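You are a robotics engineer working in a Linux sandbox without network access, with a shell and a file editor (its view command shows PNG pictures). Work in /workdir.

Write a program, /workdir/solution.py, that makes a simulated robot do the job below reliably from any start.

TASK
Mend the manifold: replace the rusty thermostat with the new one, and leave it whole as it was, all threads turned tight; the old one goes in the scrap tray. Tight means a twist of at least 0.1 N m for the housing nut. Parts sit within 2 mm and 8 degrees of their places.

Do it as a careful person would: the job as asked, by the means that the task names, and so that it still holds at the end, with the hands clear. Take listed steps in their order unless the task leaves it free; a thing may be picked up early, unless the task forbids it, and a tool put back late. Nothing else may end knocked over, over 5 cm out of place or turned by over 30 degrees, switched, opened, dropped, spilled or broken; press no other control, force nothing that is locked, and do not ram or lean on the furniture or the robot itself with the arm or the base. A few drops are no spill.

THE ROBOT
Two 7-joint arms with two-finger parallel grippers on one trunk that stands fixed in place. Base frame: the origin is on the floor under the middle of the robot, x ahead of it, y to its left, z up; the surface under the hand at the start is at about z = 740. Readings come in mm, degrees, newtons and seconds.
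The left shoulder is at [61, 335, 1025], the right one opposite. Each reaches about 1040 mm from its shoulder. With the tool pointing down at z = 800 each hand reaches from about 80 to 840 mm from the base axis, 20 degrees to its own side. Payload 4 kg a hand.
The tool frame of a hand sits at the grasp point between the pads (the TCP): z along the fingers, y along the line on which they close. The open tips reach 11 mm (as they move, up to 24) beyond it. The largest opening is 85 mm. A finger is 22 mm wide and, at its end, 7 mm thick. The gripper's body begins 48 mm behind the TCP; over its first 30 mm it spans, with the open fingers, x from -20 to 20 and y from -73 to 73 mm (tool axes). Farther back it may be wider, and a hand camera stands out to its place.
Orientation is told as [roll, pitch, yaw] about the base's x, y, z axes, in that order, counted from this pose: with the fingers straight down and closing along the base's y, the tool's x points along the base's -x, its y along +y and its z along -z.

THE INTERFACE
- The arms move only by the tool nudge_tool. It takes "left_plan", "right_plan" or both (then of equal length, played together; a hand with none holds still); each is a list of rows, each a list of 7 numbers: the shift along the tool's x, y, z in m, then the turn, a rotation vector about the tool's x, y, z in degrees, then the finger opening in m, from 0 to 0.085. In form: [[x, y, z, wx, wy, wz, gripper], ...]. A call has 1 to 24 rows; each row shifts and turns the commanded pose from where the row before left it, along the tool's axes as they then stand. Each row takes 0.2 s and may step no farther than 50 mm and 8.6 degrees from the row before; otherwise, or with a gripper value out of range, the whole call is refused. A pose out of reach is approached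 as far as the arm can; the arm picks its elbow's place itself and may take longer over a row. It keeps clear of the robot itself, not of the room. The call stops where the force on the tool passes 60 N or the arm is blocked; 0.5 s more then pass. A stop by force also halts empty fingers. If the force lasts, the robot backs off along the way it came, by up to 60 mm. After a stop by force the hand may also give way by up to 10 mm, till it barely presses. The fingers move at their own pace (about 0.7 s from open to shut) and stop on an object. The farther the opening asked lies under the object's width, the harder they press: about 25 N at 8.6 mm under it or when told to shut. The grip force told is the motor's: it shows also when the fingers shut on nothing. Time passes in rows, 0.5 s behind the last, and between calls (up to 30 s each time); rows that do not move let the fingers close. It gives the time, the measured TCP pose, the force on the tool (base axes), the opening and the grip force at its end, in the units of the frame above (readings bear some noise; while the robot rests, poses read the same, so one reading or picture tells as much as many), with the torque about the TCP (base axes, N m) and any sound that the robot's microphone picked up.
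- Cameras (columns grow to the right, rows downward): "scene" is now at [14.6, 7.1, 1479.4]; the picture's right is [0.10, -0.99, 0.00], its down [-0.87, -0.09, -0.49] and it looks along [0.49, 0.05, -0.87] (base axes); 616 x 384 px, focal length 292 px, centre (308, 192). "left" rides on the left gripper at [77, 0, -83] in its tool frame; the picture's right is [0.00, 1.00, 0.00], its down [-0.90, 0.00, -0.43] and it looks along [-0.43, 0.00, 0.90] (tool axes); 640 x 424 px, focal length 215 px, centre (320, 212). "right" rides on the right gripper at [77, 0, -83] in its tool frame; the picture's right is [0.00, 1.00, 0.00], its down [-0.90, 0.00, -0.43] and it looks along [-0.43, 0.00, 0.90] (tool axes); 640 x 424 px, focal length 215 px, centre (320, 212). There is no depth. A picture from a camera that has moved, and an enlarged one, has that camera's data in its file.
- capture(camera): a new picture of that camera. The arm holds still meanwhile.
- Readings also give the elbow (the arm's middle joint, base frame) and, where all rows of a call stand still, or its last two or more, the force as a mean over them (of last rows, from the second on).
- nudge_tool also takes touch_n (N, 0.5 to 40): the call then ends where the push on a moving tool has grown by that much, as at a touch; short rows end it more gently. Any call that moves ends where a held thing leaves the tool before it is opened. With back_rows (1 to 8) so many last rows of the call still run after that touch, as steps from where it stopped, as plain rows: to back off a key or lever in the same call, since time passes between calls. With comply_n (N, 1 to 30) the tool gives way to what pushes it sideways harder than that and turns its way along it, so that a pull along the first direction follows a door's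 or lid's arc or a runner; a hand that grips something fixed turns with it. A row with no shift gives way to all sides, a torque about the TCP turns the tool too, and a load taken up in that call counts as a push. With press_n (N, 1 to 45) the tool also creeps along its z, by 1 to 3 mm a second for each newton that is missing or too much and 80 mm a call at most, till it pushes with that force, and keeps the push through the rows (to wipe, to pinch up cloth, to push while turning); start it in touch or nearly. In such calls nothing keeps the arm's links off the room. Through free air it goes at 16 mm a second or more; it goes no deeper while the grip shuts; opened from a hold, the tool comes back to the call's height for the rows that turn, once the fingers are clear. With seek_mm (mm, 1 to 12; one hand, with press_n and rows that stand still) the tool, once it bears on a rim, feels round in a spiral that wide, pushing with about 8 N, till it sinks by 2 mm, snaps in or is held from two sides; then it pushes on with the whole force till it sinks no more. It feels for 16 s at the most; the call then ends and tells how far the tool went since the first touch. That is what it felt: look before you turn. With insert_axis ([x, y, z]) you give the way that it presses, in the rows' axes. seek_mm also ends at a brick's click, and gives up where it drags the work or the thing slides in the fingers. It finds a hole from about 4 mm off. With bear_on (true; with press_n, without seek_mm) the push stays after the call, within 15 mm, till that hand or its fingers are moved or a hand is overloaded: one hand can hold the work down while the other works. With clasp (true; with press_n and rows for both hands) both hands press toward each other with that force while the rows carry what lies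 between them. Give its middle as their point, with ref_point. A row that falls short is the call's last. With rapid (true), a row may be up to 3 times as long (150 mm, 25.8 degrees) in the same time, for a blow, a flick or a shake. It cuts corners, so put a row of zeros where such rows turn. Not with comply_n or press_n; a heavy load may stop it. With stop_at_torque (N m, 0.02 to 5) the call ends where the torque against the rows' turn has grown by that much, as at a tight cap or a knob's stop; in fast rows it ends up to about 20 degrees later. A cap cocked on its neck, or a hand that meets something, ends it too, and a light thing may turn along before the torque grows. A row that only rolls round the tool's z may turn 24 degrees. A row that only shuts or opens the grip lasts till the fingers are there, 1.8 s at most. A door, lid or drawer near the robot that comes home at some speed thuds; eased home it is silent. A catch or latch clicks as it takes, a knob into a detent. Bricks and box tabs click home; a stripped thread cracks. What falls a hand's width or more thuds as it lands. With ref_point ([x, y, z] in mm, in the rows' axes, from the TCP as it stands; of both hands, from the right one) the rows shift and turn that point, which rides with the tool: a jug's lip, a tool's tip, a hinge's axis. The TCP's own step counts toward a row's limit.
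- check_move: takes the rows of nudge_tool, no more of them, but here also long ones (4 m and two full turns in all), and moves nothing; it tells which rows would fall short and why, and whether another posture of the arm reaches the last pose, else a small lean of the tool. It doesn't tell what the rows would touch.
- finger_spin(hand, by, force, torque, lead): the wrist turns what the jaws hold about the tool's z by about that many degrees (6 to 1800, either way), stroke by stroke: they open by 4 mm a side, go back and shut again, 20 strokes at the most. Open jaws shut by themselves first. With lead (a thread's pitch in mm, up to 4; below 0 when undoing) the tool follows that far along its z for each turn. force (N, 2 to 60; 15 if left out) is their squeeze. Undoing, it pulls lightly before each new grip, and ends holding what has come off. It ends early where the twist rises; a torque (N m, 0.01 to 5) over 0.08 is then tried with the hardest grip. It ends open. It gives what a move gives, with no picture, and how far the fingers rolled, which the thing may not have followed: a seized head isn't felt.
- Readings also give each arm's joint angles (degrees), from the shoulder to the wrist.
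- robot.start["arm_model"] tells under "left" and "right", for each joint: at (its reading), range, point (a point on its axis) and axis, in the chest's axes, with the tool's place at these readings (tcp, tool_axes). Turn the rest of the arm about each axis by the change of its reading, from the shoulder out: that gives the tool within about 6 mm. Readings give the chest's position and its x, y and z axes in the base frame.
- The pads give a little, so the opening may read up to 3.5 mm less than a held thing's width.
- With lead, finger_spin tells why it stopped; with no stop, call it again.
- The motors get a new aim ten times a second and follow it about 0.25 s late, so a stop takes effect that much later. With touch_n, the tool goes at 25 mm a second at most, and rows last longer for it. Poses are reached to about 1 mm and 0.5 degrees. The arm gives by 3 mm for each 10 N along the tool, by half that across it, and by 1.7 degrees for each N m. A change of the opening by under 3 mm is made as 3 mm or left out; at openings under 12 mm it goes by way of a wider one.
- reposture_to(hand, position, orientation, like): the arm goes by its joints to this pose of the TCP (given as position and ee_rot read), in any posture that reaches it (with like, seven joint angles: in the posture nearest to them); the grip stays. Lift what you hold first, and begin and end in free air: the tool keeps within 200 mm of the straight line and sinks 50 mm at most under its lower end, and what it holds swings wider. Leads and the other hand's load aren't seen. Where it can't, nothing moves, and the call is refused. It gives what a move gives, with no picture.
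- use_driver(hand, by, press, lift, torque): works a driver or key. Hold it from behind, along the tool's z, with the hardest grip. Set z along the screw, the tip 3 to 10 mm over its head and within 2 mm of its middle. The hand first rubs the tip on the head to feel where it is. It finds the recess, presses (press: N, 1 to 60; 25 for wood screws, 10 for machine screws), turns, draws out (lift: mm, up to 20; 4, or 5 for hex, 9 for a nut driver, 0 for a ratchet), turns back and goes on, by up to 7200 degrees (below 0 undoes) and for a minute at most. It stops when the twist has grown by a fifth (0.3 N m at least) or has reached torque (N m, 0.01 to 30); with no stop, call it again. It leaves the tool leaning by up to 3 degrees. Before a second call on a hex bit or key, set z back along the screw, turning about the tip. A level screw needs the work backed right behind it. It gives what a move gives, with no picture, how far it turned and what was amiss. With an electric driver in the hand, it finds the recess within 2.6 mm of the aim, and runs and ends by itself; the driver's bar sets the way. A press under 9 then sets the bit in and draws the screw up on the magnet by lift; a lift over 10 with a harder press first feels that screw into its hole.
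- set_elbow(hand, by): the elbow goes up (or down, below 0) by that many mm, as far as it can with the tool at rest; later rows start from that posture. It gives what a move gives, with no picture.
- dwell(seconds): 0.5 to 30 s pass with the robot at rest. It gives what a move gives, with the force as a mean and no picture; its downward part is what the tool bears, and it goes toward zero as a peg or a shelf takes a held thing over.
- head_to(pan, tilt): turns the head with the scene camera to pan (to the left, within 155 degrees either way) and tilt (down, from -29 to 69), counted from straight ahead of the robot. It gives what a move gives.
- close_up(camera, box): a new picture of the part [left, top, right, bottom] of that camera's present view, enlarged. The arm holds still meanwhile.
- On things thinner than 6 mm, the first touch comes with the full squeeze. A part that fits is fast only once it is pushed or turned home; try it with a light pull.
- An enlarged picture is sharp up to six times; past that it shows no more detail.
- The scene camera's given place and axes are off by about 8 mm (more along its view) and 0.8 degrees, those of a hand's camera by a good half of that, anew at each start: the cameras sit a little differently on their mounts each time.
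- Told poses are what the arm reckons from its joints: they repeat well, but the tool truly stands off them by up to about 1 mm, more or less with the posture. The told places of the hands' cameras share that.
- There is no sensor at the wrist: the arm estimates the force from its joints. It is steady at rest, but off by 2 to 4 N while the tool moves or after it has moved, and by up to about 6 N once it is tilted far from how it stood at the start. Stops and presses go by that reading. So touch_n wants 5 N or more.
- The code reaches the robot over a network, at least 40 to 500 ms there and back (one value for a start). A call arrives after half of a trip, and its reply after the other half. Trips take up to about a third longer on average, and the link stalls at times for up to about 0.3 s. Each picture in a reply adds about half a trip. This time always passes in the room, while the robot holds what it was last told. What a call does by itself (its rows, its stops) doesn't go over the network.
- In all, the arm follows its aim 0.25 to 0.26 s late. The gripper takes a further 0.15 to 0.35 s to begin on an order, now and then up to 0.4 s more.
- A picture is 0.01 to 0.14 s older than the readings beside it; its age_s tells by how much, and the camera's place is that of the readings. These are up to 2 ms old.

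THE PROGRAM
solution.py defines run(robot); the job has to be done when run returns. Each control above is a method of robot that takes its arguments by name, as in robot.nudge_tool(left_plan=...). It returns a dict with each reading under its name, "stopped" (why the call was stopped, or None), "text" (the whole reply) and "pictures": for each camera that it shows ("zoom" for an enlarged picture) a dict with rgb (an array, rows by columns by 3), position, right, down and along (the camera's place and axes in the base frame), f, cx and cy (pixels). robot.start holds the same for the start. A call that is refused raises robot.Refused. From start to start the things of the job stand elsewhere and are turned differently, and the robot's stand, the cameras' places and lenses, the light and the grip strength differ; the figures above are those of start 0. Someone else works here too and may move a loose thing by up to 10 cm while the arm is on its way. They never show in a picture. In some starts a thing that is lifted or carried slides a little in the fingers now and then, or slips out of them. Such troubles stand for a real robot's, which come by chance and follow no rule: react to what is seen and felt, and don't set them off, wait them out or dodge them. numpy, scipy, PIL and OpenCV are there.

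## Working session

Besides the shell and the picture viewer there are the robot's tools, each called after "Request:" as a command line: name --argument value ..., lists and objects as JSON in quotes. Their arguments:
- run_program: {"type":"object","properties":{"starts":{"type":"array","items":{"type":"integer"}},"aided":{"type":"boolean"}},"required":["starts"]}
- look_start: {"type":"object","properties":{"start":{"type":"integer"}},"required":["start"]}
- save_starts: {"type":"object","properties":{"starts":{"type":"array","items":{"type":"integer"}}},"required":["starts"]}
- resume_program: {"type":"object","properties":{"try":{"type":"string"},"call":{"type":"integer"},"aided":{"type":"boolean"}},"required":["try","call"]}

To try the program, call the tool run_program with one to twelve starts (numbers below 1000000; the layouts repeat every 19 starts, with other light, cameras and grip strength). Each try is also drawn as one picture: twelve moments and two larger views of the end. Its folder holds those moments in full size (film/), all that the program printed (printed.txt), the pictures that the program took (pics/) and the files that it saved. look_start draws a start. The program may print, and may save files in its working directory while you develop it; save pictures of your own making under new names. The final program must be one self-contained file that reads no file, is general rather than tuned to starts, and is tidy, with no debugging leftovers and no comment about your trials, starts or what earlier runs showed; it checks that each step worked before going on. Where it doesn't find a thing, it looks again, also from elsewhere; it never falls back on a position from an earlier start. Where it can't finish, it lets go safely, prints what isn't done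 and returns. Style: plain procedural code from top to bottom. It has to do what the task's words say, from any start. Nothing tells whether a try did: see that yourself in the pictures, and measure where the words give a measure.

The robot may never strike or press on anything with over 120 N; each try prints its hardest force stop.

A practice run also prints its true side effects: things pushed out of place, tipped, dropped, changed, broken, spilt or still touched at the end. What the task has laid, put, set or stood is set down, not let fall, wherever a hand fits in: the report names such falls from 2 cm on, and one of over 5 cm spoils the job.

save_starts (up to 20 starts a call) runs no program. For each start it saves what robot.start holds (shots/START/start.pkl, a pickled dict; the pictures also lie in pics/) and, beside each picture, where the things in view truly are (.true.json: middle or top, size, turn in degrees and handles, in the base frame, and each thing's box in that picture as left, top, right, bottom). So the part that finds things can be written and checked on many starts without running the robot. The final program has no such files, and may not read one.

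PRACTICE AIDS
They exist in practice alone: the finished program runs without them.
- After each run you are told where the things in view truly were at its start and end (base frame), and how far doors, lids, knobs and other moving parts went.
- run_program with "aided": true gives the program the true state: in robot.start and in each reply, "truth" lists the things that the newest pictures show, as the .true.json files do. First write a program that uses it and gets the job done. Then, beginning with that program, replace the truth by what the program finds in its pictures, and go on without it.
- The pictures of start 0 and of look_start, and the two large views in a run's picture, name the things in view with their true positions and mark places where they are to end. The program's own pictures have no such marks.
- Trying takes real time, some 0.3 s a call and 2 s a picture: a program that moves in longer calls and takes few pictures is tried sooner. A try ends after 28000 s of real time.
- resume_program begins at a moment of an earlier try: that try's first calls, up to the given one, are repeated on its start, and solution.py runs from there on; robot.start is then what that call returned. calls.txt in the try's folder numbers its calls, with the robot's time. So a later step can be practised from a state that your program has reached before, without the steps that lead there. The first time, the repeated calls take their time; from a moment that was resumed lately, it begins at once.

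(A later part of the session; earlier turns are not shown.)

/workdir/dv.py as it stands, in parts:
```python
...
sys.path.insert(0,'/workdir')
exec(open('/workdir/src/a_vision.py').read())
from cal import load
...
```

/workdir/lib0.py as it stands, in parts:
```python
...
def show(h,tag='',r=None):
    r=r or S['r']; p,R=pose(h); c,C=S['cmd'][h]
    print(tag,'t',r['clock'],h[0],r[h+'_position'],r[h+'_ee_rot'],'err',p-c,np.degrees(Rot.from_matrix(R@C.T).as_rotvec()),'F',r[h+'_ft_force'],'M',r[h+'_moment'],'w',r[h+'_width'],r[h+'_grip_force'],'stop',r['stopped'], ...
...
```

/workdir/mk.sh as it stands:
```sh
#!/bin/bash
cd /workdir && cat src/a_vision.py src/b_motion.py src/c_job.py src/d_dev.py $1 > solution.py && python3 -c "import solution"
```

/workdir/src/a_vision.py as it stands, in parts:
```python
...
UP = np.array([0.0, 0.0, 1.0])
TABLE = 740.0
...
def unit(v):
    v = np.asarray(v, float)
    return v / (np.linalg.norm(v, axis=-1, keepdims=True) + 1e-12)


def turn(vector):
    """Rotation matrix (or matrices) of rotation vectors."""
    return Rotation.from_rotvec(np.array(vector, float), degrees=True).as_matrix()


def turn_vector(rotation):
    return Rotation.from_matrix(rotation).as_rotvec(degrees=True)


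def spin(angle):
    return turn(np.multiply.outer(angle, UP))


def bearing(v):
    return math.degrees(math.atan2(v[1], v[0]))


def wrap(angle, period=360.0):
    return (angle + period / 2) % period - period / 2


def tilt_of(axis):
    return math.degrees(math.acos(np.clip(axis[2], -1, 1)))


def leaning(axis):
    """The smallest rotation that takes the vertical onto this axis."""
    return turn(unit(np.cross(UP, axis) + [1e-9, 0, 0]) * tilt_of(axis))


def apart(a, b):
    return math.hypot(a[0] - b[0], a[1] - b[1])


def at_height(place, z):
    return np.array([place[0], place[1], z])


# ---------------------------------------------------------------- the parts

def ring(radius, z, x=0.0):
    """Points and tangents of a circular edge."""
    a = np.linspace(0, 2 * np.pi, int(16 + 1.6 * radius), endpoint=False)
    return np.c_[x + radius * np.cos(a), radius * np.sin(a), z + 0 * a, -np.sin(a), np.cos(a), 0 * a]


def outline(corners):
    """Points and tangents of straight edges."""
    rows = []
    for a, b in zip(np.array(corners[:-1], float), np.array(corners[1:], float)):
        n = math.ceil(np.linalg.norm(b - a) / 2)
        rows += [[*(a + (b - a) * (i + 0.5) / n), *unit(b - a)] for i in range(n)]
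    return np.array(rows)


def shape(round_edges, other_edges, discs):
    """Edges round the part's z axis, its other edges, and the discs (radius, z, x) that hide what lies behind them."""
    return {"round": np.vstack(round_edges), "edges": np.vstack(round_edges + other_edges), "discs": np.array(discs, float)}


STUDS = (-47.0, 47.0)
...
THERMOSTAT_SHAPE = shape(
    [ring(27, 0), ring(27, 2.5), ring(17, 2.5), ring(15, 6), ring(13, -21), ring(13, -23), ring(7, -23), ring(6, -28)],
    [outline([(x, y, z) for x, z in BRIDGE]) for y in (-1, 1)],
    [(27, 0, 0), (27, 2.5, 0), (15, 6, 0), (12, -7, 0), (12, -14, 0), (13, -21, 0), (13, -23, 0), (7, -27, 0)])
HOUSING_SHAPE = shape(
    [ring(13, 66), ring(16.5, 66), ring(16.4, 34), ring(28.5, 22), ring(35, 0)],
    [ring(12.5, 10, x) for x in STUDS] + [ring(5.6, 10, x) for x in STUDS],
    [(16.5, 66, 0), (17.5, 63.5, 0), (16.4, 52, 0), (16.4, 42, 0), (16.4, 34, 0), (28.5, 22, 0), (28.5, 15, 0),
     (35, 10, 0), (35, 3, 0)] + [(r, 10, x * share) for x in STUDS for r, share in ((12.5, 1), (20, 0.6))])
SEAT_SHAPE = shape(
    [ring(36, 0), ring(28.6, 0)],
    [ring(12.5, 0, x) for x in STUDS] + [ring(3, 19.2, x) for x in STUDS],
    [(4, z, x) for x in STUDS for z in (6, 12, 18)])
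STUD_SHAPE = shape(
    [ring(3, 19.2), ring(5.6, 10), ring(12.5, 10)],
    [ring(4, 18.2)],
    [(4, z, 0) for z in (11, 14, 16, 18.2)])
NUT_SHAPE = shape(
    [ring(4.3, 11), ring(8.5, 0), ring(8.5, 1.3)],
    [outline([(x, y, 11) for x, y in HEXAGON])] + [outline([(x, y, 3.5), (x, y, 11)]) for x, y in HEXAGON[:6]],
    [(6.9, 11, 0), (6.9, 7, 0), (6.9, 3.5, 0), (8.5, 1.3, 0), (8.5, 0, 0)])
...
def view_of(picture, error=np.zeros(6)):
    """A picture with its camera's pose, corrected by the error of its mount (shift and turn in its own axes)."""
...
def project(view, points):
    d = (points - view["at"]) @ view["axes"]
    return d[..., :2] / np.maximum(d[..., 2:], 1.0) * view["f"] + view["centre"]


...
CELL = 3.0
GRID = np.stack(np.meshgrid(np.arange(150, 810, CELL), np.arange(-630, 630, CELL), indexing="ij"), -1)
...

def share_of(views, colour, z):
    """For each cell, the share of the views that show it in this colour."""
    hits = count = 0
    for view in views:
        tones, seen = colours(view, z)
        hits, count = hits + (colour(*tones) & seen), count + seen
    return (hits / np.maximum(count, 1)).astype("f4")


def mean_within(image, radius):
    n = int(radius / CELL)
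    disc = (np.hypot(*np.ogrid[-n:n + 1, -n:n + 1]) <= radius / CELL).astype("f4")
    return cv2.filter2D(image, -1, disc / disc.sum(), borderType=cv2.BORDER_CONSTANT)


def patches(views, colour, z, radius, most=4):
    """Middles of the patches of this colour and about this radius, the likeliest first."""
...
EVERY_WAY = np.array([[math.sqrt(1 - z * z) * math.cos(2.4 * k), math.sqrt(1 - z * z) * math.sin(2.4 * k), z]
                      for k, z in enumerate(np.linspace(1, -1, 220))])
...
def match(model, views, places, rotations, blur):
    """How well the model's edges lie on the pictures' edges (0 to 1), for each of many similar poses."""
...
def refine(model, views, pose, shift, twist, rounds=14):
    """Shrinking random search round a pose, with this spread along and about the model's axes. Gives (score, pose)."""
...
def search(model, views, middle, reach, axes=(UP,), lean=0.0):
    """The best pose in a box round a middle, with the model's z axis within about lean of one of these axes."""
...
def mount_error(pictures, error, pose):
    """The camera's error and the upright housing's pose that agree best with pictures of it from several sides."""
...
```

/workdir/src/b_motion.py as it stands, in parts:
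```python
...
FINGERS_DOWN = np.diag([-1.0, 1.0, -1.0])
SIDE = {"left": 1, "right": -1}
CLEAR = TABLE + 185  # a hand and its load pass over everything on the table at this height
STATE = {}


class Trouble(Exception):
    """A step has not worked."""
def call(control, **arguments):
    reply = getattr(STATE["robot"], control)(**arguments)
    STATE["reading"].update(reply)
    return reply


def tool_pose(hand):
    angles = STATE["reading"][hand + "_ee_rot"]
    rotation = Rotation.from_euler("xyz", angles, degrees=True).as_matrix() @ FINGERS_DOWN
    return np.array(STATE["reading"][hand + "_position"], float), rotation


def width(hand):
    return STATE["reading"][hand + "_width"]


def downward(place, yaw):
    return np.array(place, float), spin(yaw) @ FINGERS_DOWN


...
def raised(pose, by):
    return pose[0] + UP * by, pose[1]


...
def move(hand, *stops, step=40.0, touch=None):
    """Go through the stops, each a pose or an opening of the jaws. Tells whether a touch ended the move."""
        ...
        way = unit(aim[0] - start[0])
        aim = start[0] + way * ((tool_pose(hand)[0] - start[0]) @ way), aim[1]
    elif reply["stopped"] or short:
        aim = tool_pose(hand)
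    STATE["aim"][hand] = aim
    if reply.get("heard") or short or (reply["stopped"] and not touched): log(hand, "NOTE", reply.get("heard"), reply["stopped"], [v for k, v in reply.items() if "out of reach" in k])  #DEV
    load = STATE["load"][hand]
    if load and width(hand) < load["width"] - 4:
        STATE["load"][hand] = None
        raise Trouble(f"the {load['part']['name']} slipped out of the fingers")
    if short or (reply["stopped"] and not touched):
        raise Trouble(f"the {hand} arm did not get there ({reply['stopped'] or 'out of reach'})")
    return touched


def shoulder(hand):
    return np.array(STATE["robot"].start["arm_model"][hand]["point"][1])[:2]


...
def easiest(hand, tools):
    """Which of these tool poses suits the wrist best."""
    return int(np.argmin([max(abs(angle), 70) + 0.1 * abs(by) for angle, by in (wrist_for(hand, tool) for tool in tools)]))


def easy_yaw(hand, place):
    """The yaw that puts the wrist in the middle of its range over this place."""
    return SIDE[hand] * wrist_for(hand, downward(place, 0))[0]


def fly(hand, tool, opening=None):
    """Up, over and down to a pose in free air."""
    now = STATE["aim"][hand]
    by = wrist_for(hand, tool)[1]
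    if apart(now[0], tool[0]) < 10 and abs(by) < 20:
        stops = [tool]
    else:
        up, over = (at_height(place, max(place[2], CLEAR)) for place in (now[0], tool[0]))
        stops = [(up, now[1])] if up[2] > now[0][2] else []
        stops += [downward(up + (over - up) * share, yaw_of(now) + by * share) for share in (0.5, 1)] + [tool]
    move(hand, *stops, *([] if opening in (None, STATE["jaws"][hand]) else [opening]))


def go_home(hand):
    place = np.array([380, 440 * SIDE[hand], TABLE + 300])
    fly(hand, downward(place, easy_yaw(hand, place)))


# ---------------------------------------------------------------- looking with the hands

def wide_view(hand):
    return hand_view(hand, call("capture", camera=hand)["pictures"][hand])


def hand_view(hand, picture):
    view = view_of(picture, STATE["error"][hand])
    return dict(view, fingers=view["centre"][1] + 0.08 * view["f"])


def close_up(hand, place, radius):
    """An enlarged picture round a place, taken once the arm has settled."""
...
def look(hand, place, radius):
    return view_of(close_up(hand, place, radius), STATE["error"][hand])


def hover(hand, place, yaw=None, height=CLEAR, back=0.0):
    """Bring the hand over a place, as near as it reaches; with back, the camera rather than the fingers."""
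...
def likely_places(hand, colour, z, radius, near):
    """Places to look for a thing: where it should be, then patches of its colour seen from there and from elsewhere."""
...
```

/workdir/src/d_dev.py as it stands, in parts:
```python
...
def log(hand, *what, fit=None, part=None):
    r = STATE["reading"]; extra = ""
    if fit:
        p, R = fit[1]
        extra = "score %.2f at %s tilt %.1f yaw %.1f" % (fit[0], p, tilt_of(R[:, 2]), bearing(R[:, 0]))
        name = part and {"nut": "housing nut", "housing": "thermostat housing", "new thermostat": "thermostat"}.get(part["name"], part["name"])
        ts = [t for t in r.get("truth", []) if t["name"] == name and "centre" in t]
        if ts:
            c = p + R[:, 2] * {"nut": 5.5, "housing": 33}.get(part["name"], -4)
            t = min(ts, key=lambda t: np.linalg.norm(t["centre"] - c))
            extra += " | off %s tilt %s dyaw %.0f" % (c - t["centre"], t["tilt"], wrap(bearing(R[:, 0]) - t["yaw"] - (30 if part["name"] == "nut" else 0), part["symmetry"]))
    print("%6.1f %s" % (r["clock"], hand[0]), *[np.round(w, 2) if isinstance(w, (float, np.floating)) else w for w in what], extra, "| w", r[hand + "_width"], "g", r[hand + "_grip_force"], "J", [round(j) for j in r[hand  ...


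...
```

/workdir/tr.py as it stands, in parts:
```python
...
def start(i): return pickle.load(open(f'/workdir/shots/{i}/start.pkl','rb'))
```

```bash
cd /workdir && cp -r src src_v1 && python3 - <<'E'
s=open('src/a_vision.py').read()
s=s.replace('''def share_of(views, colour, z):''','''def looks_rusty(view, place):
    """Whether a close view shows rust round this place."""
    u, v = project(view, place).astype(int)
    n = int(12 * view["f"] / np.linalg.norm(view["at"] - place))
    patch = np.log(view["rgb"][max(v - n, 0):max(v + n, 0), max(u - n, 0):max(u + n, 0)] + 8.0)
    return patch.size > 0 and np.median(patch[..., 0] - patch[..., 1]) > 0.22


def share_of(views, colour, z):''')
open('src/a_vision.py','w').write(s)

s=open('src/b_motion.py').read()
s=s.replace('''    reply = getattr(STATE["robot"], control)(**arguments)
    STATE["reading"].update(reply)
''','''    try:
        reply = getattr(STATE["robot"], control)(**arguments)
    except STATE["robot"].Refused as refusal:
        raise Trouble(f"{control} was refused ({refusal})")
    STATE["reading"].update(reply)
''')
s=s.replace('''        STATE["load"][hand] = None
        raise Trouble(f"the {load''','''        forget_load(hand)
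        raise Trouble(f"the {load''')
s=s.replace('''def shoulder(hand):''','''def load_pose(hand):
    return compose(tool_pose(hand), STATE["load"][hand]["pose"])


def forget_load(hand):
    """Note where the hand's load has left it."""
    load = STATE["load"][hand]
    if load:
        STATE["near"][load["part"]["name"]] = middle_of(load["part"], load_pose(hand))
    STATE["load"][hand] = None


def shoulder(hand):''')
s=s.replace('''    move(hand, *stops, *([] if opening in (None, STATE["jaws"][hand]) else [opening]))


def go_home(hand):
    place = np.array([380, 440 * SIDE[hand], TABLE + 300])
    fly(hand, downward(place, easy_yaw(hand, place)))
''','''    move(hand, *stops, *([] if opening in (None, STATE["jaws"][hand]) else [opening]))
    place, rotation = tool_pose(hand)
    if np.linalg.norm(place - tool[0]) > 1.2: log(hand, "drift", place - tool[0], turn_vector(rotation @ tool[1].T))  #DEV
    if np.linalg.norm(place - tool[0]) > 2 or np.linalg.norm(turn_vector(rotation.T @ tool[1])) > 1:
        log(hand, "resync", place - tool[0], turn_vector(rotation @ tool[1].T))  #DEV
        STATE["aim"][hand] = place, rotation


def go_home(hand):
    """Take the hand out of the way, to its own side, and the elbow up."""
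    place = np.array([380.0, 440 * SIDE[hand], TABLE + 330])
    fly(hand, downward(place, easy_yaw(hand, place)))
    if abs(STATE["reading"][hand + "_joint angles"][2]) > 40:
        yaw = wrap(bearing(place[:2] - shoulder(hand)) + 180)
        call("reposture_to", hand=hand, position=place.tolist(), orientation=[0, 0, yaw], like=ELBOW_UP)
        STATE["aim"][hand] = tool_pose(hand)
        log(hand, "repostured", tool_pose(hand)[0], STATE["reading"]["stopped"])  #DEV
''')
s=s.replace('''STATE = {}
''','''ELBOW_UP = [-18, 0, 0, 100, 0, 80, 0]
STATE = {}
''')
open('src/b_motion.py','w').write(s)
E
cat > src/c_job.py <<'E'


# ---------------------------------------------------------------- finding the things

SEAT_Z = TABLE + 72
PITCH = 1.25
GOOD_FIT = 0.45

# size: radius of its patch of colour; frame: radius of a close-up; middle and grip: heights of its middle and of the
# TCP over its origin; across: the tool's yaw on it; widths: what the jaws may read on it; flank: how it is taken when it lies
NUT = {"shape": NUT_SHAPE, "colour": is_brass, "size": 8, "frame": 22, "middle": 5.5, "grip": 28.0,
       "across": 0, "symmetry": 60, "opening": 24, "widths": (11.5, 15.3)}
NUTS = {STUDS[0]: dict(NUT, name="first nut"), STUDS[1]: dict(NUT, name="second nut")}
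HOUSING = {"name": "housing", "shape": HOUSING_SHAPE, "colour": is_steel, "size": 35, "frame": 62, "middle": 30, "grip": 61.0,
           "across": 90, "symmetry": 180, "opening": 55, "widths": (30, 36)}
NEW = {"name": "new thermostat", "shape": THERMOSTAT_SHAPE, "colour": is_steel, "size": 22, "frame": 40, "middle": 0, "grip": 32.5,
       "across": 0, "symmetry": 180, "opening": 28, "widths": (9, 14),
       "flank": {"z": 1.2, "back": 10.0, "opening": 68, "widths": (50, 56), "lying": 59}}
RUSTY = dict(NEW, name="rusty thermostat", colour=is_brown)


def middle_of(part, pose):
    return pose[0] + pose[1][:, 2] * part["middle"]


def resting_height(part, rotation):
    return -(part["shape"]["round"][:, :3] @ rotation[2]).min()


def steady(part, views, fit):
    """A fit that is nearly upright is made again as an upright one."""
    if tilt_of(fit[1][1][:, 2]) > 3:
        return fit
    return refine(part["shape"], views, (fit[1][0], upright(fit[1][1])), 0.5, [0, 0, 1])


def locate(hand, part):
    """A loose part's pose, however it lies."""
    for place in likely_places(hand, part["colour"], TABLE + part["size"], part["size"], STATE["near"].get(part["name"])):
        yaw = easy_yaw(hand, place)
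        for by in (0, 70):
            hover(hand, place, yaw + by)
            views = [look(hand, place, part["frame"] + 20)]
            reach = np.array([1, 1, 0.7]) * (8 + part["size"] / 2)
            fit = search(part["shape"], views, place - UP * part["middle"], reach, lean=2)
            if fit[0] < 0.65:
                fit = max(fit, search(part["shape"], views, place, reach, EVERY_WAY, 5), key=lambda f: f[0])
            score, pose = steady(part, views, fit)
            log(hand, "locate", part["name"], place, fit=(score, pose), part=part)  #DEV
            mistaken = part["shape"] is THERMOSTAT_SHAPE and looks_rusty(views[0], pose[0]) != (part is RUSTY)
            if score > GOOD_FIT and not mistaken:
                STATE["near"][part["name"]] = middle_of(part, pose)
                return pose
    raise Trouble(f"the {part['name']} is nowhere to be seen")


def find_seat(hand):
    """The pose of the thermostat's seat on the manifold, and whether the housing sits on it."""
    for place in likely_places(hand, is_dark_green, TABLE + 25, 70, STATE["seat"][0]):
        place = at_height(place, SEAT_Z)
        hover(hand, place, back=60)
        views = [look(hand, place + UP * 15, 85)]
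        for reach in (5, 45):
            bare, covered = (search(model, views, place, [reach, reach, 0]) for model in (SEAT_SHAPE, HOUSING_SHAPE))
            score, pose = max(bare, covered, key=lambda f: f[0])
            log(hand, "seat", bare[0], covered[0], fit=(score, pose))  #DEV
            if score > GOOD_FIT + 0.05:
                STATE["seat"] = twin_nearest(pose, STATE["seat"][1], 180)
                return STATE["seat"], covered[0] > bare[0]
    raise Trouble("the manifold is nowhere to be seen")


def find_tray(hand):
    for place in likely_places(hand, is_red, TABLE + 10, 55, STATE["near"].get("tray")):
        hover(hand, place, height=CLEAR + 80, back=60)
        for tray in patches([wide_view(hand)], is_red, TABLE + 10, 55, 1):
            log(hand, "tray", tray)  #DEV
            if apart(tray, place) < 30:
                STATE["near"]["tray"] = tray
                return tray
    raise Trouble("the scrap tray is nowhere to be seen")


def distance_to(mask):
    return cv2.distanceTransform(np.pad(~mask, 1).astype("u1"), cv2.DIST_L2, 5)[1:-1, 1:-1] * CELL


def free_spot(hand, near, room, sideways=0.0):
    """A bare place on the table close to near, with this much room round it and that far to both sides of the arm."""
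    views = STATE["table"]
    clearance = distance_to(mean_within(share_of(views, is_wood, TABLE), 5) < 0.45)
    clearance = np.minimum(clearance, distance_to(mean_within(share_of(views, is_white, TABLE), 20) > 0.8) - 60)
    for place, radius in STATE["taken"] + [(STATE["seat"][0], 95)]:
        clearance = np.minimum(clearance, np.linalg.norm(GRID - place[:2], axis=2) - radius)
    arm = GRID - shoulder(hand)
    least = clearance
    for way in (-sideways, sideways):
        cells = ((GRID + way * unit(arm)[..., ::-1] * [-1, 1] - GRID[0, 0]) / CELL).astype("f4")
        least = np.minimum(least, cv2.remap(clearance.astype("f4"), cells[..., 1], cells[..., 0], cv2.INTER_NEAREST))
    strain = np.maximum(np.abs(np.linalg.norm(arm, axis=2) - 450) - 140, 0)
    cost = np.linalg.norm(GRID - near[:2], axis=2) + 30 * (np.maximum(room - least, 0) + strain) - 2 * np.minimum(least, room + 25)
    log(hand, "spot", GRID.reshape(-1, 2)[cost.argmin()], least.ravel()[cost.argmin()], room)  #DEV
    return at_height(GRID.reshape(-1, 2)[cost.argmin()], TABLE)


# ---------------------------------------------------------------- picking and placing

def hold(hand, part, pose):
    STATE["load"][hand] = {"part": part, "pose": compose(inverse(tool_pose(hand)), pose), "width": width(hand)}


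def let_go(hand, opening, back=35):
    forget_load(hand)
    place, rotation = STATE["aim"][hand]
    move(hand, opening, (place - rotation[:, 2] * back, rotation), step=12)


def grasp(hand, part, pose, tools_for, opening, widths):
    """Take a part with the easiest of the tool poses that tools_for gives for its pose, after a last look from close by."""
    choice = easiest(hand, tools_for(pose))
    place, rotation = tools_for(pose)[choice]
    fly(hand, (place - rotation[:, 2] * 45, rotation), opening)
    views = [look(hand, middle_of(part, pose), part["frame"])]
    score, pose = steady(part, views, max((refine(part["shape"], views, pose, shift, 2) for shift in (0.7, 1.5, 3)), key=lambda f: f[0]))
    log(hand, "last look", fit=(score, pose), part=part)  #DEV
    if score < GOOD_FIT:
        raise Trouble(f"the {part['name']} is no longer where it was")
    place, rotation = tools_for(pose)[choice]
    move(hand, (place - rotation[:, 2] * 30, rotation))
    blocked = move(hand, (place, rotation), step=5, touch=10)
    if not blocked:
        move(hand, 0)
    log(hand, "grasp", blocked, tool_pose(hand)[0] - place)  #DEV
    if blocked or not widths[0] < width(hand) < widths[1]:
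        let_go(hand, opening, 45)
        raise Trouble(f"the jaws missed the {part['name']}")
    hold(hand, part, pose)
    move(hand, raised(STATE["aim"][hand], 36), step=6)


def grasp_top(hand, part, pose):
    def tools_for(pose):
        place = pose[0] + pose[1][:, 2] * part["grip"]
        return [(place, twin @ spin(part["across"]) @ FINGERS_DOWN) for twin in twins(pose[1], part["symmetry"])]

    grasp(hand, part, pose, tools_for, part["opening"], part["widths"])


def grasp_flank(hand, part, pose, lean=None):
    """Take a lying part across its level diameter: straight down, or leaning toward its top with the camera on that side."""
    flank = part["flank"]

    def tools_for(pose):
        axis = pose[1][:, 2]
        rotations = [turn(unit(np.cross(UP, axis)) * (lean or 0)) @ spin(bearing(axis) + by) @ FINGERS_DOWN
                     for by in ((180, 0) if lean is None else (180,))]
        return [(pose[0] + axis * flank["z"] - rotation[:, 2] * flank["back"], rotation) for rotation in rotations]

    grasp(hand, part, pose, tools_for, flank["opening"], flank["widths"])


def check_load(hand):
    """See how the part sits in the fingers now. Gives the view."""
    load = STATE["load"][hand]
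    part, expected = load["part"], load_pose(hand)
    view = look(hand, middle_of(part, expected) - UP * 10, part["frame"] + 5)
    fits = [refine(part["shape"], [view], raised(expected, -sunk), 1.5, 2.5) for sunk in (0, 0, 3, 6, 9)]
    score, (place, rotation) = steady(part, [view], max(fits, key=lambda f: f[0]))
    # One picture tells little of the distance, so a small change along the line of sight is not believed.
    sight = unit(place - view["at"])
    farther = (place - expected[0]) @ sight
    place = place - sight * (farther if abs(farther) < 1.5 else 0)
    log(hand, "load", (place - expected[0]) @ tool_pose(hand)[1], farther, turn_vector(rotation @ expected[1].T) @ tool_pose(hand)[1], fit=(score, (place, rotation)), part=part)  #DEV
    if score > 0.35:
        load["pose"] = compose(inverse(tool_pose(hand)), (place, rotation))
    return view


def tool_for(hand, pose):
    """The tool pose that puts the hand's load into this pose."""
    return compose(pose, inverse(STATE["load"][hand]["pose"]))


def bring_over(hand, place, rotations, height):
    """Carry the load over a place, in the easiest of these rotations. Gives its goal and a view of it."""
    goal = place, rotations[easiest(hand, [tool_for(hand, (place, rotation)) for rotation in rotations])]
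    fly(hand, raised(tool_for(hand, goal), height))
    return goal, check_load(hand)


def lower(hand, goal, entry=0.0):
    """Lower the load to its goal till it touches, straight over the last stretch (entry). Tells how far over it it is."""
    tool = tool_for(hand, goal)
    move(hand, raised(tool, entry + 13))
    if not move(hand, raised(tool, entry + 3), step=3, touch=6):
        lag = (STATE["aim"][hand][0] - tool_pose(hand)[0]) * [1, 1, 0]
        move(hand, raised((tool[0] + lag, tool[1]), entry + 1.5))
        move(hand, raised(STATE["aim"][hand], -entry - 8), step=1.5, touch=6)
    log(hand, "lowered", tool_pose(hand)[0] - tool[0])  #DEV
    return tool_pose(hand)[0][2] - tool[0][2]


def lift_off(hand, why):
    move(hand, raised(STATE["aim"][hand], 25), step=6)
    raise Trouble(why)


def set_down(hand, spot, rotations, opening):
    """Put the load on the table or in the tray and let go."""
    part = STATE["load"][hand]["part"]
    goal, _ = bring_over(hand, spot + UP * resting_height(part, rotations[0]), rotations, 22)
    if lower(hand, goal) > 4:
        STATE["taken"].append((spot, 30))
        lift_off(hand, f"something is in the way of the {part['name']}")
    let_go(hand, opening)


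def park(hand):
    """Stand the load on a free spot near the manifold."""
    part = STATE["load"][hand]["part"]
    room = 25 + 1.25 * part["size"]
    spot = free_spot(hand, STATE["seat"][0], room)
    set_down(hand, spot, [upright(load_pose(hand)[1])], part["opening"])
    STATE["taken"].append((spot, room - 10))


def turn_up(hand, part, pose):
    """One step toward standing a lying part up. It is first laid across the arm on a free spot, where the
    hand can lean; there it is turned from upside down onto its side, and from its side onto its foot."""
    flank, axis = part["flank"], pose[1][:, 2]
    tilt = tilt_of(axis)
    spot = free_spot(hand, pose[0], 55, 90)
    across = bearing(spot[:2] - shoulder(hand)) - 90 * SIDE[hand]
    if apart(pose[0], spot) < 60 and abs(wrap(bearing(axis) - across)) < 30:
        spot, after = at_height(pose[0], TABLE), 0 if tilt < 100 else flank["lying"]
        grasp_flank(hand, part, pose, 0.35 * (tilt - after))
    else:
        after = flank["lying"] if tilt < 100 else tilt
        grasp_flank(hand, part, pose)
    rotation = spin(across - bearing(axis)) @ turn(unit(np.cross(axis, UP)) * (tilt - after)) @ pose[1]
    set_down(hand, spot, [rotation], flank["opening"])


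def fetch(hand, part, pose=None):
    """Find a loose part, stand it up if need be and take it by its top."""
    for _ in range(6):
        pose = locate(hand, part) if pose is None else pose
        if tilt_of(pose[1][:, 2]) < 25:
            return grasp_top(hand, part, twin_nearest(pose, STATE["seat"][1], part["symmetry"]))
        if "flank" not in part:
            break
        turn_up(hand, part, pose)
        pose = None
    raise Trouble(f"the {part['name']} will not stand up")


# ---------------------------------------------------------------- the nuts

LUG = 10.0  # a tight nut's height over the seat
THREAD = 7.5  # how far it rises before it comes off


def stud_at(seat, x):
    return seat[0] + seat[1][:, 0] * x


def rise_of(nut):
    return nut[0][2] - SEAT_Z - LUG


def nut_on_stud(hand, seat, x):
    """The pose of the nut on this stud, or None."""
    place, views = stud_at(seat, x) + UP * (LUG + 6), []
    yaw = easy_yaw(hand, place)
    outward = bearing(place - seat[0]) + 180
    for by in sorted((-90, -45, 0, 45, 90), key=lambda by: abs(wrap(outward + by - yaw)))[:2]:
        hover(hand, place, outward + by)
        views.append(look(hand, place, 28))
    score, pose = search(NUT_SHAPE, views, place, [2, 2, 9])
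    log(hand, "nut on stud", fit=(score, pose), part=NUTS[x])  #DEV
    return pose if score > GOOD_FIT + 0.1 else None


def stroke_middle(hand, seat, place):
    """The yaw round which the jaws can turn a nut by 30 degrees either way without meeting the housing."""
    yaws = bearing(seat[1][:, 0]) + np.array([0, 180])
    return yaws[easiest(hand, [downward(place, yaw) for yaw in yaws])]


def grip_nut(hand, nut, middle, way):
    """Shut the jaws on the flats of a nut on its stud, with room for a stroke this way (1 undoes). Gives their place and yaw."""
    yaw = middle + way * (wrap(way * (bearing(nut[1][:, 0]) - middle) + 6, 60) - 6)
    tool = downward(nut[0] + UP * (NUT["grip"] - min(rise_of(nut), 0)), yaw)
    fly(hand, raised(tool, 58), 20)
    if move(hand, tool, step=5, touch=10):
        raise Trouble("the jaws met something over the nut")
    move(hand, 0)
    check_nut_grip(hand)
    return tool[0], yaw


def check_nut_grip(hand):
    if not NUT["widths"][0] < width(hand) < NUT["widths"][1]:
        raise Trouble("the jaws lost the nut's flats")


def yields(hand, yaw):
    """Pull lightly on the nut while turning it to this yaw. Tells whether it is free of its stud."""
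    before = tool_pose(hand)[0][2]
    move(hand, downward(STATE["aim"][hand][0] + UP * 3.6, yaw))
    log(hand, "pull", tool_pose(hand)[0][2] - before)  #DEV
    return tool_pose(hand)[0][2] - before > 1.7


def unscrew(hand, seat, part, nut):
    """Turn a nut off its stud and keep it in the jaws."""
    middle = stroke_middle(hand, seat, nut[0])
    place, _ = grip_nut(hand, nut, middle, 1)
    for rise in np.arange(max(rise_of(nut), 0), THREAD + 2.5, PITCH / 6):
        stroke = [downward(place, middle + 30)]
        if rise > THREAD - 1.5:
            if yields(hand, middle + 30):
                hold(hand, part, (tool_pose(hand)[0] - UP * NUT["grip"], spin(middle + 30)))
                return move(hand, raised(STATE["aim"][hand], 15), step=4)
            stroke = []
        place = place + UP * PITCH / 6
        move(hand, *stroke, 20, downward(place, middle - 30), 0)
        check_nut_grip(hand)
    raise Trouble(f"the {part['name']} does not come off")


def start_nut(hand, seat, x):
    """Set the held nut on its stud and turn it till a pull shows that its thread has caught."""
    stud = stud_at(seat, x)
    middle = stroke_middle(hand, seat, stud)
    rotation = upright(spin(middle + 30) @ FINGERS_DOWN @ STATE["load"][hand]["pose"][1])
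    for doubt in (0, 0, -1.5, 1.5, -3):
        goal, view = bring_over(hand, stud + UP * (LUG + THREAD), [rotation], 24)
        score, (tip, _) = max((refine(STUD_SHAPE, [view], (stud, seat[1]), [shift, shift, 0], 0) for shift in (0.5, 2)), key=lambda f: f[0])
        log(hand, "stud", score, tip - stud)  #DEV
        if score < 0.3:
            break
        place = at_height(tip, goal[0][2]) + unit(view["at"] - tip) * [doubt, doubt, 0] * 2
        lower(hand, (place, rotation), 2)
        nut = load_pose(hand)[0]
        move(hand, compose((nut, spin(-60)), compose((-nut, np.eye(3)), STATE["aim"][hand])), step=1)
        seated, before = STATE["aim"][hand], tool_pose(hand)[0][2]
        move(hand, raised(seated, 4.5))
        log(hand, "tug", tool_pose(hand)[0][2] - before)  #DEV
        if tool_pose(hand)[0][2] - before < 1.2:
            move(hand, seated)
            return let_go(hand, 20, 58)
        move(hand, raised(seated, 25), step=6)
    raise Trouble("the nut has not caught its thread")


def run_down(hand, seat, nut):
    """Screw a nut down, stroke by stroke, till it begins to lever the shut jaws apart."""
    middle = stroke_middle(hand, seat, nut[0])
    place, yaw = grip_nut(hand, nut, middle, -1)
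    flats = min(width(hand), 13.0)
    while place[2] > SEAT_Z + LUG + NUT["grip"] - 1.2 and width(hand) < flats + 0.8:
        new_grip = []
        if yaw < middle - 28:
            yaw = middle + 30
            new_grip = [20, downward(place, yaw), 0]
        by = min(30, yaw - middle + 30)
        yaw, place = yaw - by, place - UP * PITCH * by / 360
        move(hand, *new_grip, downward(place, yaw))
        check_nut_grip(hand)
    log(hand, "down", place[2] - NUT["grip"])  #DEV
    let_go(hand, 19, 58)


def is_tight(hand, seat, nut):
    """Twist a nut till it levers the jaws apart, which takes their squeeze times the length of a flat. Tells whether it bore that."""
    middle = stroke_middle(hand, seat, nut[0])
    place, yaw = grip_nut(hand, nut, middle, -1)
    flats, twist = min(width(hand), 13.0), 0.0
    trace = [(0, width(hand), STATE["reading"][hand + "_moment"][2])]  #DEV
    for by in range(4, 32, 4):
        move(hand, downward(place, yaw - by))
        trace.append((by, width(hand), STATE["reading"][hand + "_moment"][2]))  #DEV
        if width(hand) > flats + 1.0:
            twist = STATE["reading"][hand + "_grip_force"] * 0.0075
            break
    move(hand, 19)  #DEV
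    log(hand, "twist", twist, trace, STATE["reading"][hand + "_moment"][2])  #DEV
    let_go(hand, 19, 58)
    return twist > 0.1


# ---------------------------------------------------------------- the steps
# Each step looks at how things stand, takes the work further, and tells whether it has found it done.

def calibrate(hand):
    """Learn how this hand's camera sits on it, from the housing on the manifold."""
    for place in likely_places(hand, is_dark_green, TABLE + 25, 70, STATE["near"].get("manifold")):
        yaw, place = easy_yaw(hand, place), at_height(place, SEAT_Z)
        hover(hand, place, yaw, CLEAR + 60)
        pictures = [close_up(hand, place + UP * 30, 100)]
        score, pose = search(HOUSING_SHAPE, [view_of(pictures[0])], place, [50, 50, 12], lean=1)
        log(hand, "first", fit=(score, pose))  #DEV
        if score < GOOD_FIT:
            continue
        place = STATE["near"]["manifold"] = at_height(pose[0], SEAT_Z)
        for by, shift in ((-80, 0), (0, spin(yaw)[:, 1] * 45), (80, 0)):
            hover(hand, place + shift, yaw + by)
            pictures.append(close_up(hand, place + UP * 30, 70))
            STATE["table"].append(wide_view(hand))
        error, pose = mount_error(pictures, np.zeros(6), (place, upright(pose[1])))
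        scores = [match(HOUSING_SHAPE, [view_of(picture, error)], pose[0][None], pose[1][None], 0.3)[0] for picture in pictures]
        log(hand, "calibrated", error, np.array(scores), fit=(min(scores), pose), part=HOUSING)  #DEV
        STATE["error"][hand], STATE["seat"] = error, pose
        return min(scores) > GOOD_FIT
    raise Trouble("the manifold is nowhere to be seen")


def take_off_nut(hand, x):
    if not STATE["load"][hand]:
        seat, _ = find_seat(hand)
        nut = nut_on_stud(hand, seat, x)
        if nut is None:
            return NUTS[x]["name"] in STATE["near"]
        unscrew(hand, seat, NUTS[x], nut)
    park(hand)
    return True


def take_off_housing(hand):
    if not STATE["load"][hand]:
        seat, covered = find_seat(hand)
        if not covered:
            return True
        grasp_top(hand, HOUSING, seat)
    park(hand)
    return True


def scrap_rusty(hand):
    STATE["near"].setdefault(RUSTY["name"], STATE["seat"][0])
    tray = find_tray(hand)
    if not STATE["load"][hand]:
        pose = locate(hand, RUSTY)
        if apart(pose[0], tray) < 35 and pose[0][2] < TABLE + 38:
            return True
        fetch(hand, RUSTY, pose)
    set_down(hand, at_height(tray, TABLE + 4), twins(np.eye(3), 30), RUSTY["opening"])
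    return False


def put_on_seat(hand, part, depth, entry):
    """Fit the new thermostat into its recess, or the housing over its studs."""
    if not STATE["load"][hand]:
        pose, seat = locate(hand, part), STATE["seat"]
        askew = abs(wrap(bearing(pose[1][:, 0]) - bearing(seat[1][:, 0]), 180))
        log(hand, "sits", pose[0] - seat[0] + UP * depth, askew)  #DEV
        if apart(pose[0], seat[0]) < 2 and pose[0][2] < SEAT_Z - depth + 1.5 and tilt_of(pose[1][:, 2]) < 2 and askew < 4:
            return True
        fetch(hand, part, pose)
    seat, _ = find_seat(hand)
    goal, _ = bring_over(hand, seat[0] - UP * depth, [seat[1]] if part is HOUSING else twins(seat[1], 180), entry + 22)
    if abs(lower(hand, goal, entry)) > 2:
        lift_off(hand, f"the {part['name']} has not gone home")
    let_go(hand, part["opening"])
    return False


def put_on_nut(hand, x):
    if not STATE["load"][hand]:
        seat, _ = find_seat(hand)
        nut = nut_on_stud(hand, seat, x)
        if nut is not None:
            if rise_of(nut) < 1.2:
                return True
            run_down(hand, seat, nut)
            return False
        fetch(hand, NUTS[x])
    else:
        find_seat(hand)
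    start_nut(hand, STATE["seat"], x)
    return False


def tighten_nut(hand, x):
    seat, _ = find_seat(hand)
    nut = nut_on_stud(hand, seat, x)
    if nut is None:
        raise Trouble(f"the {NUTS[x]['name']} is not on its stud")
    return is_tight(hand, seat, nut) and rise_of(nut) < 1.2


STEPS = [
    ("get the left hand's bearings", "left", calibrate, ()),
    ("get the right hand's bearings", "right", calibrate, ()),
    ("take off the first nut", "right", take_off_nut, (STUDS[0],)),
    ("take off the second nut", "right", take_off_nut, (STUDS[1],)),
    ("take off the housing", "right", take_off_housing, ()),
    ("put the rusty thermostat in the scrap tray", "right", scrap_rusty, ()),
    ("fit the new thermostat", "left", put_on_seat, (NEW, 3, 3)),
    ("put the housing back", "right", put_on_seat, (HOUSING, 0, 20)),
    ("put the first nut back", "right", put_on_nut, (STUDS[0],)),
    ("put the second nut back", "right", put_on_nut, (STUDS[1],)),
    ("tighten the first nut", "right", tighten_nut, (STUDS[0],)),
    ("tighten the second nut", "right", tighten_nut, (STUDS[1],)),
    ("see that the rusty thermostat is still in the tray", "right", scrap_rusty, ()),
]


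# ---------------------------------------------------------------- the job

def begin(robot):
    """Take stock of the arms and of what the first pictures show."""
    STATE.update(robot=robot, reading=dict(robot.start), aim={}, jaws={}, load={}, error={}, lens={}, near={})
    pictures = robot.start["pictures"]
    views = STATE["table"] = [view_of(pictures["scene"])]
    for hand in SIDE:
        place, rotation = STATE["aim"][hand] = tool_pose(hand)
        STATE["jaws"][hand], STATE["load"][hand], STATE["error"][hand] = 85, None, np.zeros(6)
        view = hand_view(hand, pictures[hand])
        STATE["lens"][hand] = dict(view, at=(view["at"] - place) @ rotation, axes=rotation.T @ view["axes"])
        views.append(view)
    for name, colour, height, radius in (("manifold", is_dark_green, 25, 70), ("tray", is_red, 10, 55), (NEW["name"], is_steel, 30, 22)):
        STATE["near"].update({name: place for place in patches(views, colour, TABLE + height, radius, 1)})
    spare = STATE["near"].get(NEW["name"])
    cups = [] if spare is None else [cup for cup in patches(views, is_brown, TABLE + 35, 14) if apart(cup, spare) < 130]
    STATE["taken"] = [(cup, 80) for cup in cups]


def back_off(hand):
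    """After trouble: free the fingers of whatever they don't carry, and rise."""
    if not STATE["load"][hand] and STATE["jaws"][hand] == 0:
        move(hand, min(width(hand) + 7, 85))
    place, rotation = STATE["aim"][hand]
    if place[2] < CLEAR:
        move(hand, (at_height(place, CLEAR), rotation), step=12)


def work(hand, step, arguments):
    """Repeat a step till it finds its work done."""
    troubled = False
    for _ in range(10):
        try:
            if troubled:
                back_off(hand)
            if hand != STATE.get("working"):
                for each in SIDE:
                    go_home(each)
                STATE["working"] = hand
            if step(hand, *arguments):
                return True
            troubled = False
        except Trouble as trouble:
            print("Trouble:", trouble)
            troubled = True
    return False


def withdraw(hand):
    """Set down what the hand still holds and take it out of the way."""
    if STATE["load"][hand]:
        park(hand)
    go_home(hand)
    return True


def run(robot):
    begin(robot)
    for number, (what, hand, step, arguments) in enumerate(STEPS):
        log(hand, "STEP", what)  #DEV
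        if not work(hand, step, arguments):
            print("Not done:", "; ".join(left[0] for left in STEPS[number:]))
            break
    else:
        print("Done: the new thermostat is in, both nuts are tight and the rusty one is in the scrap tray.")
    work(STATE.get("working", "right"), withdraw, ())
E
python3 - <<'E'
s=open('/workdir/src/a_vision.py').read()
s=s.replace('''    return np.array([place[0], place[1], z])

''','''    return np.array([place[0], place[1], z])


def compose(a, b):
    return a[0] + a[1] @ b[0], a[1] @ b[1]


def inverse(pose):
    return -pose[0] @ pose[1], pose[1].T


def upright(rotation):
    return leaning(rotation[:, 2]).T @ rotation


def twins(rotation, symmetry):
    """The rotations in which a part that repeats after so many degrees looks the same."""
    return rotation @ spin(np.arange(0.0, 360, symmetry))


def twin_nearest(pose, rotation, symmetry):
    return pose[0], max(twins(pose[1], symmetry), key=lambda twin: twin[:, 0] @ rotation[:, 0])

''',1)
open('/workdir/src/a_vision.py','w').write(s)
s=open('/workdir/src/d_dev.py').read()
s=s.replace('''name = part and {"nut": "housing nut", "housing": "thermostat housing", "new thermostat": "thermostat"}.get(part["name"], part["name"])''','''kind = part and ("nut" if "nut" in part["name"] else part["name"])
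        name = part and {"nut": "housing nut", "housing": "thermostat housing", "new thermostat": "thermostat"}.get(kind, kind)''').replace('.get(part["name"], -4)','.get(kind, -4)').replace('part["name"] == "nut"','kind == "nut"')
open('/workdir/src/d_dev.py','w').write(s)
E
./mk.sh
```

```text
(no output)
```

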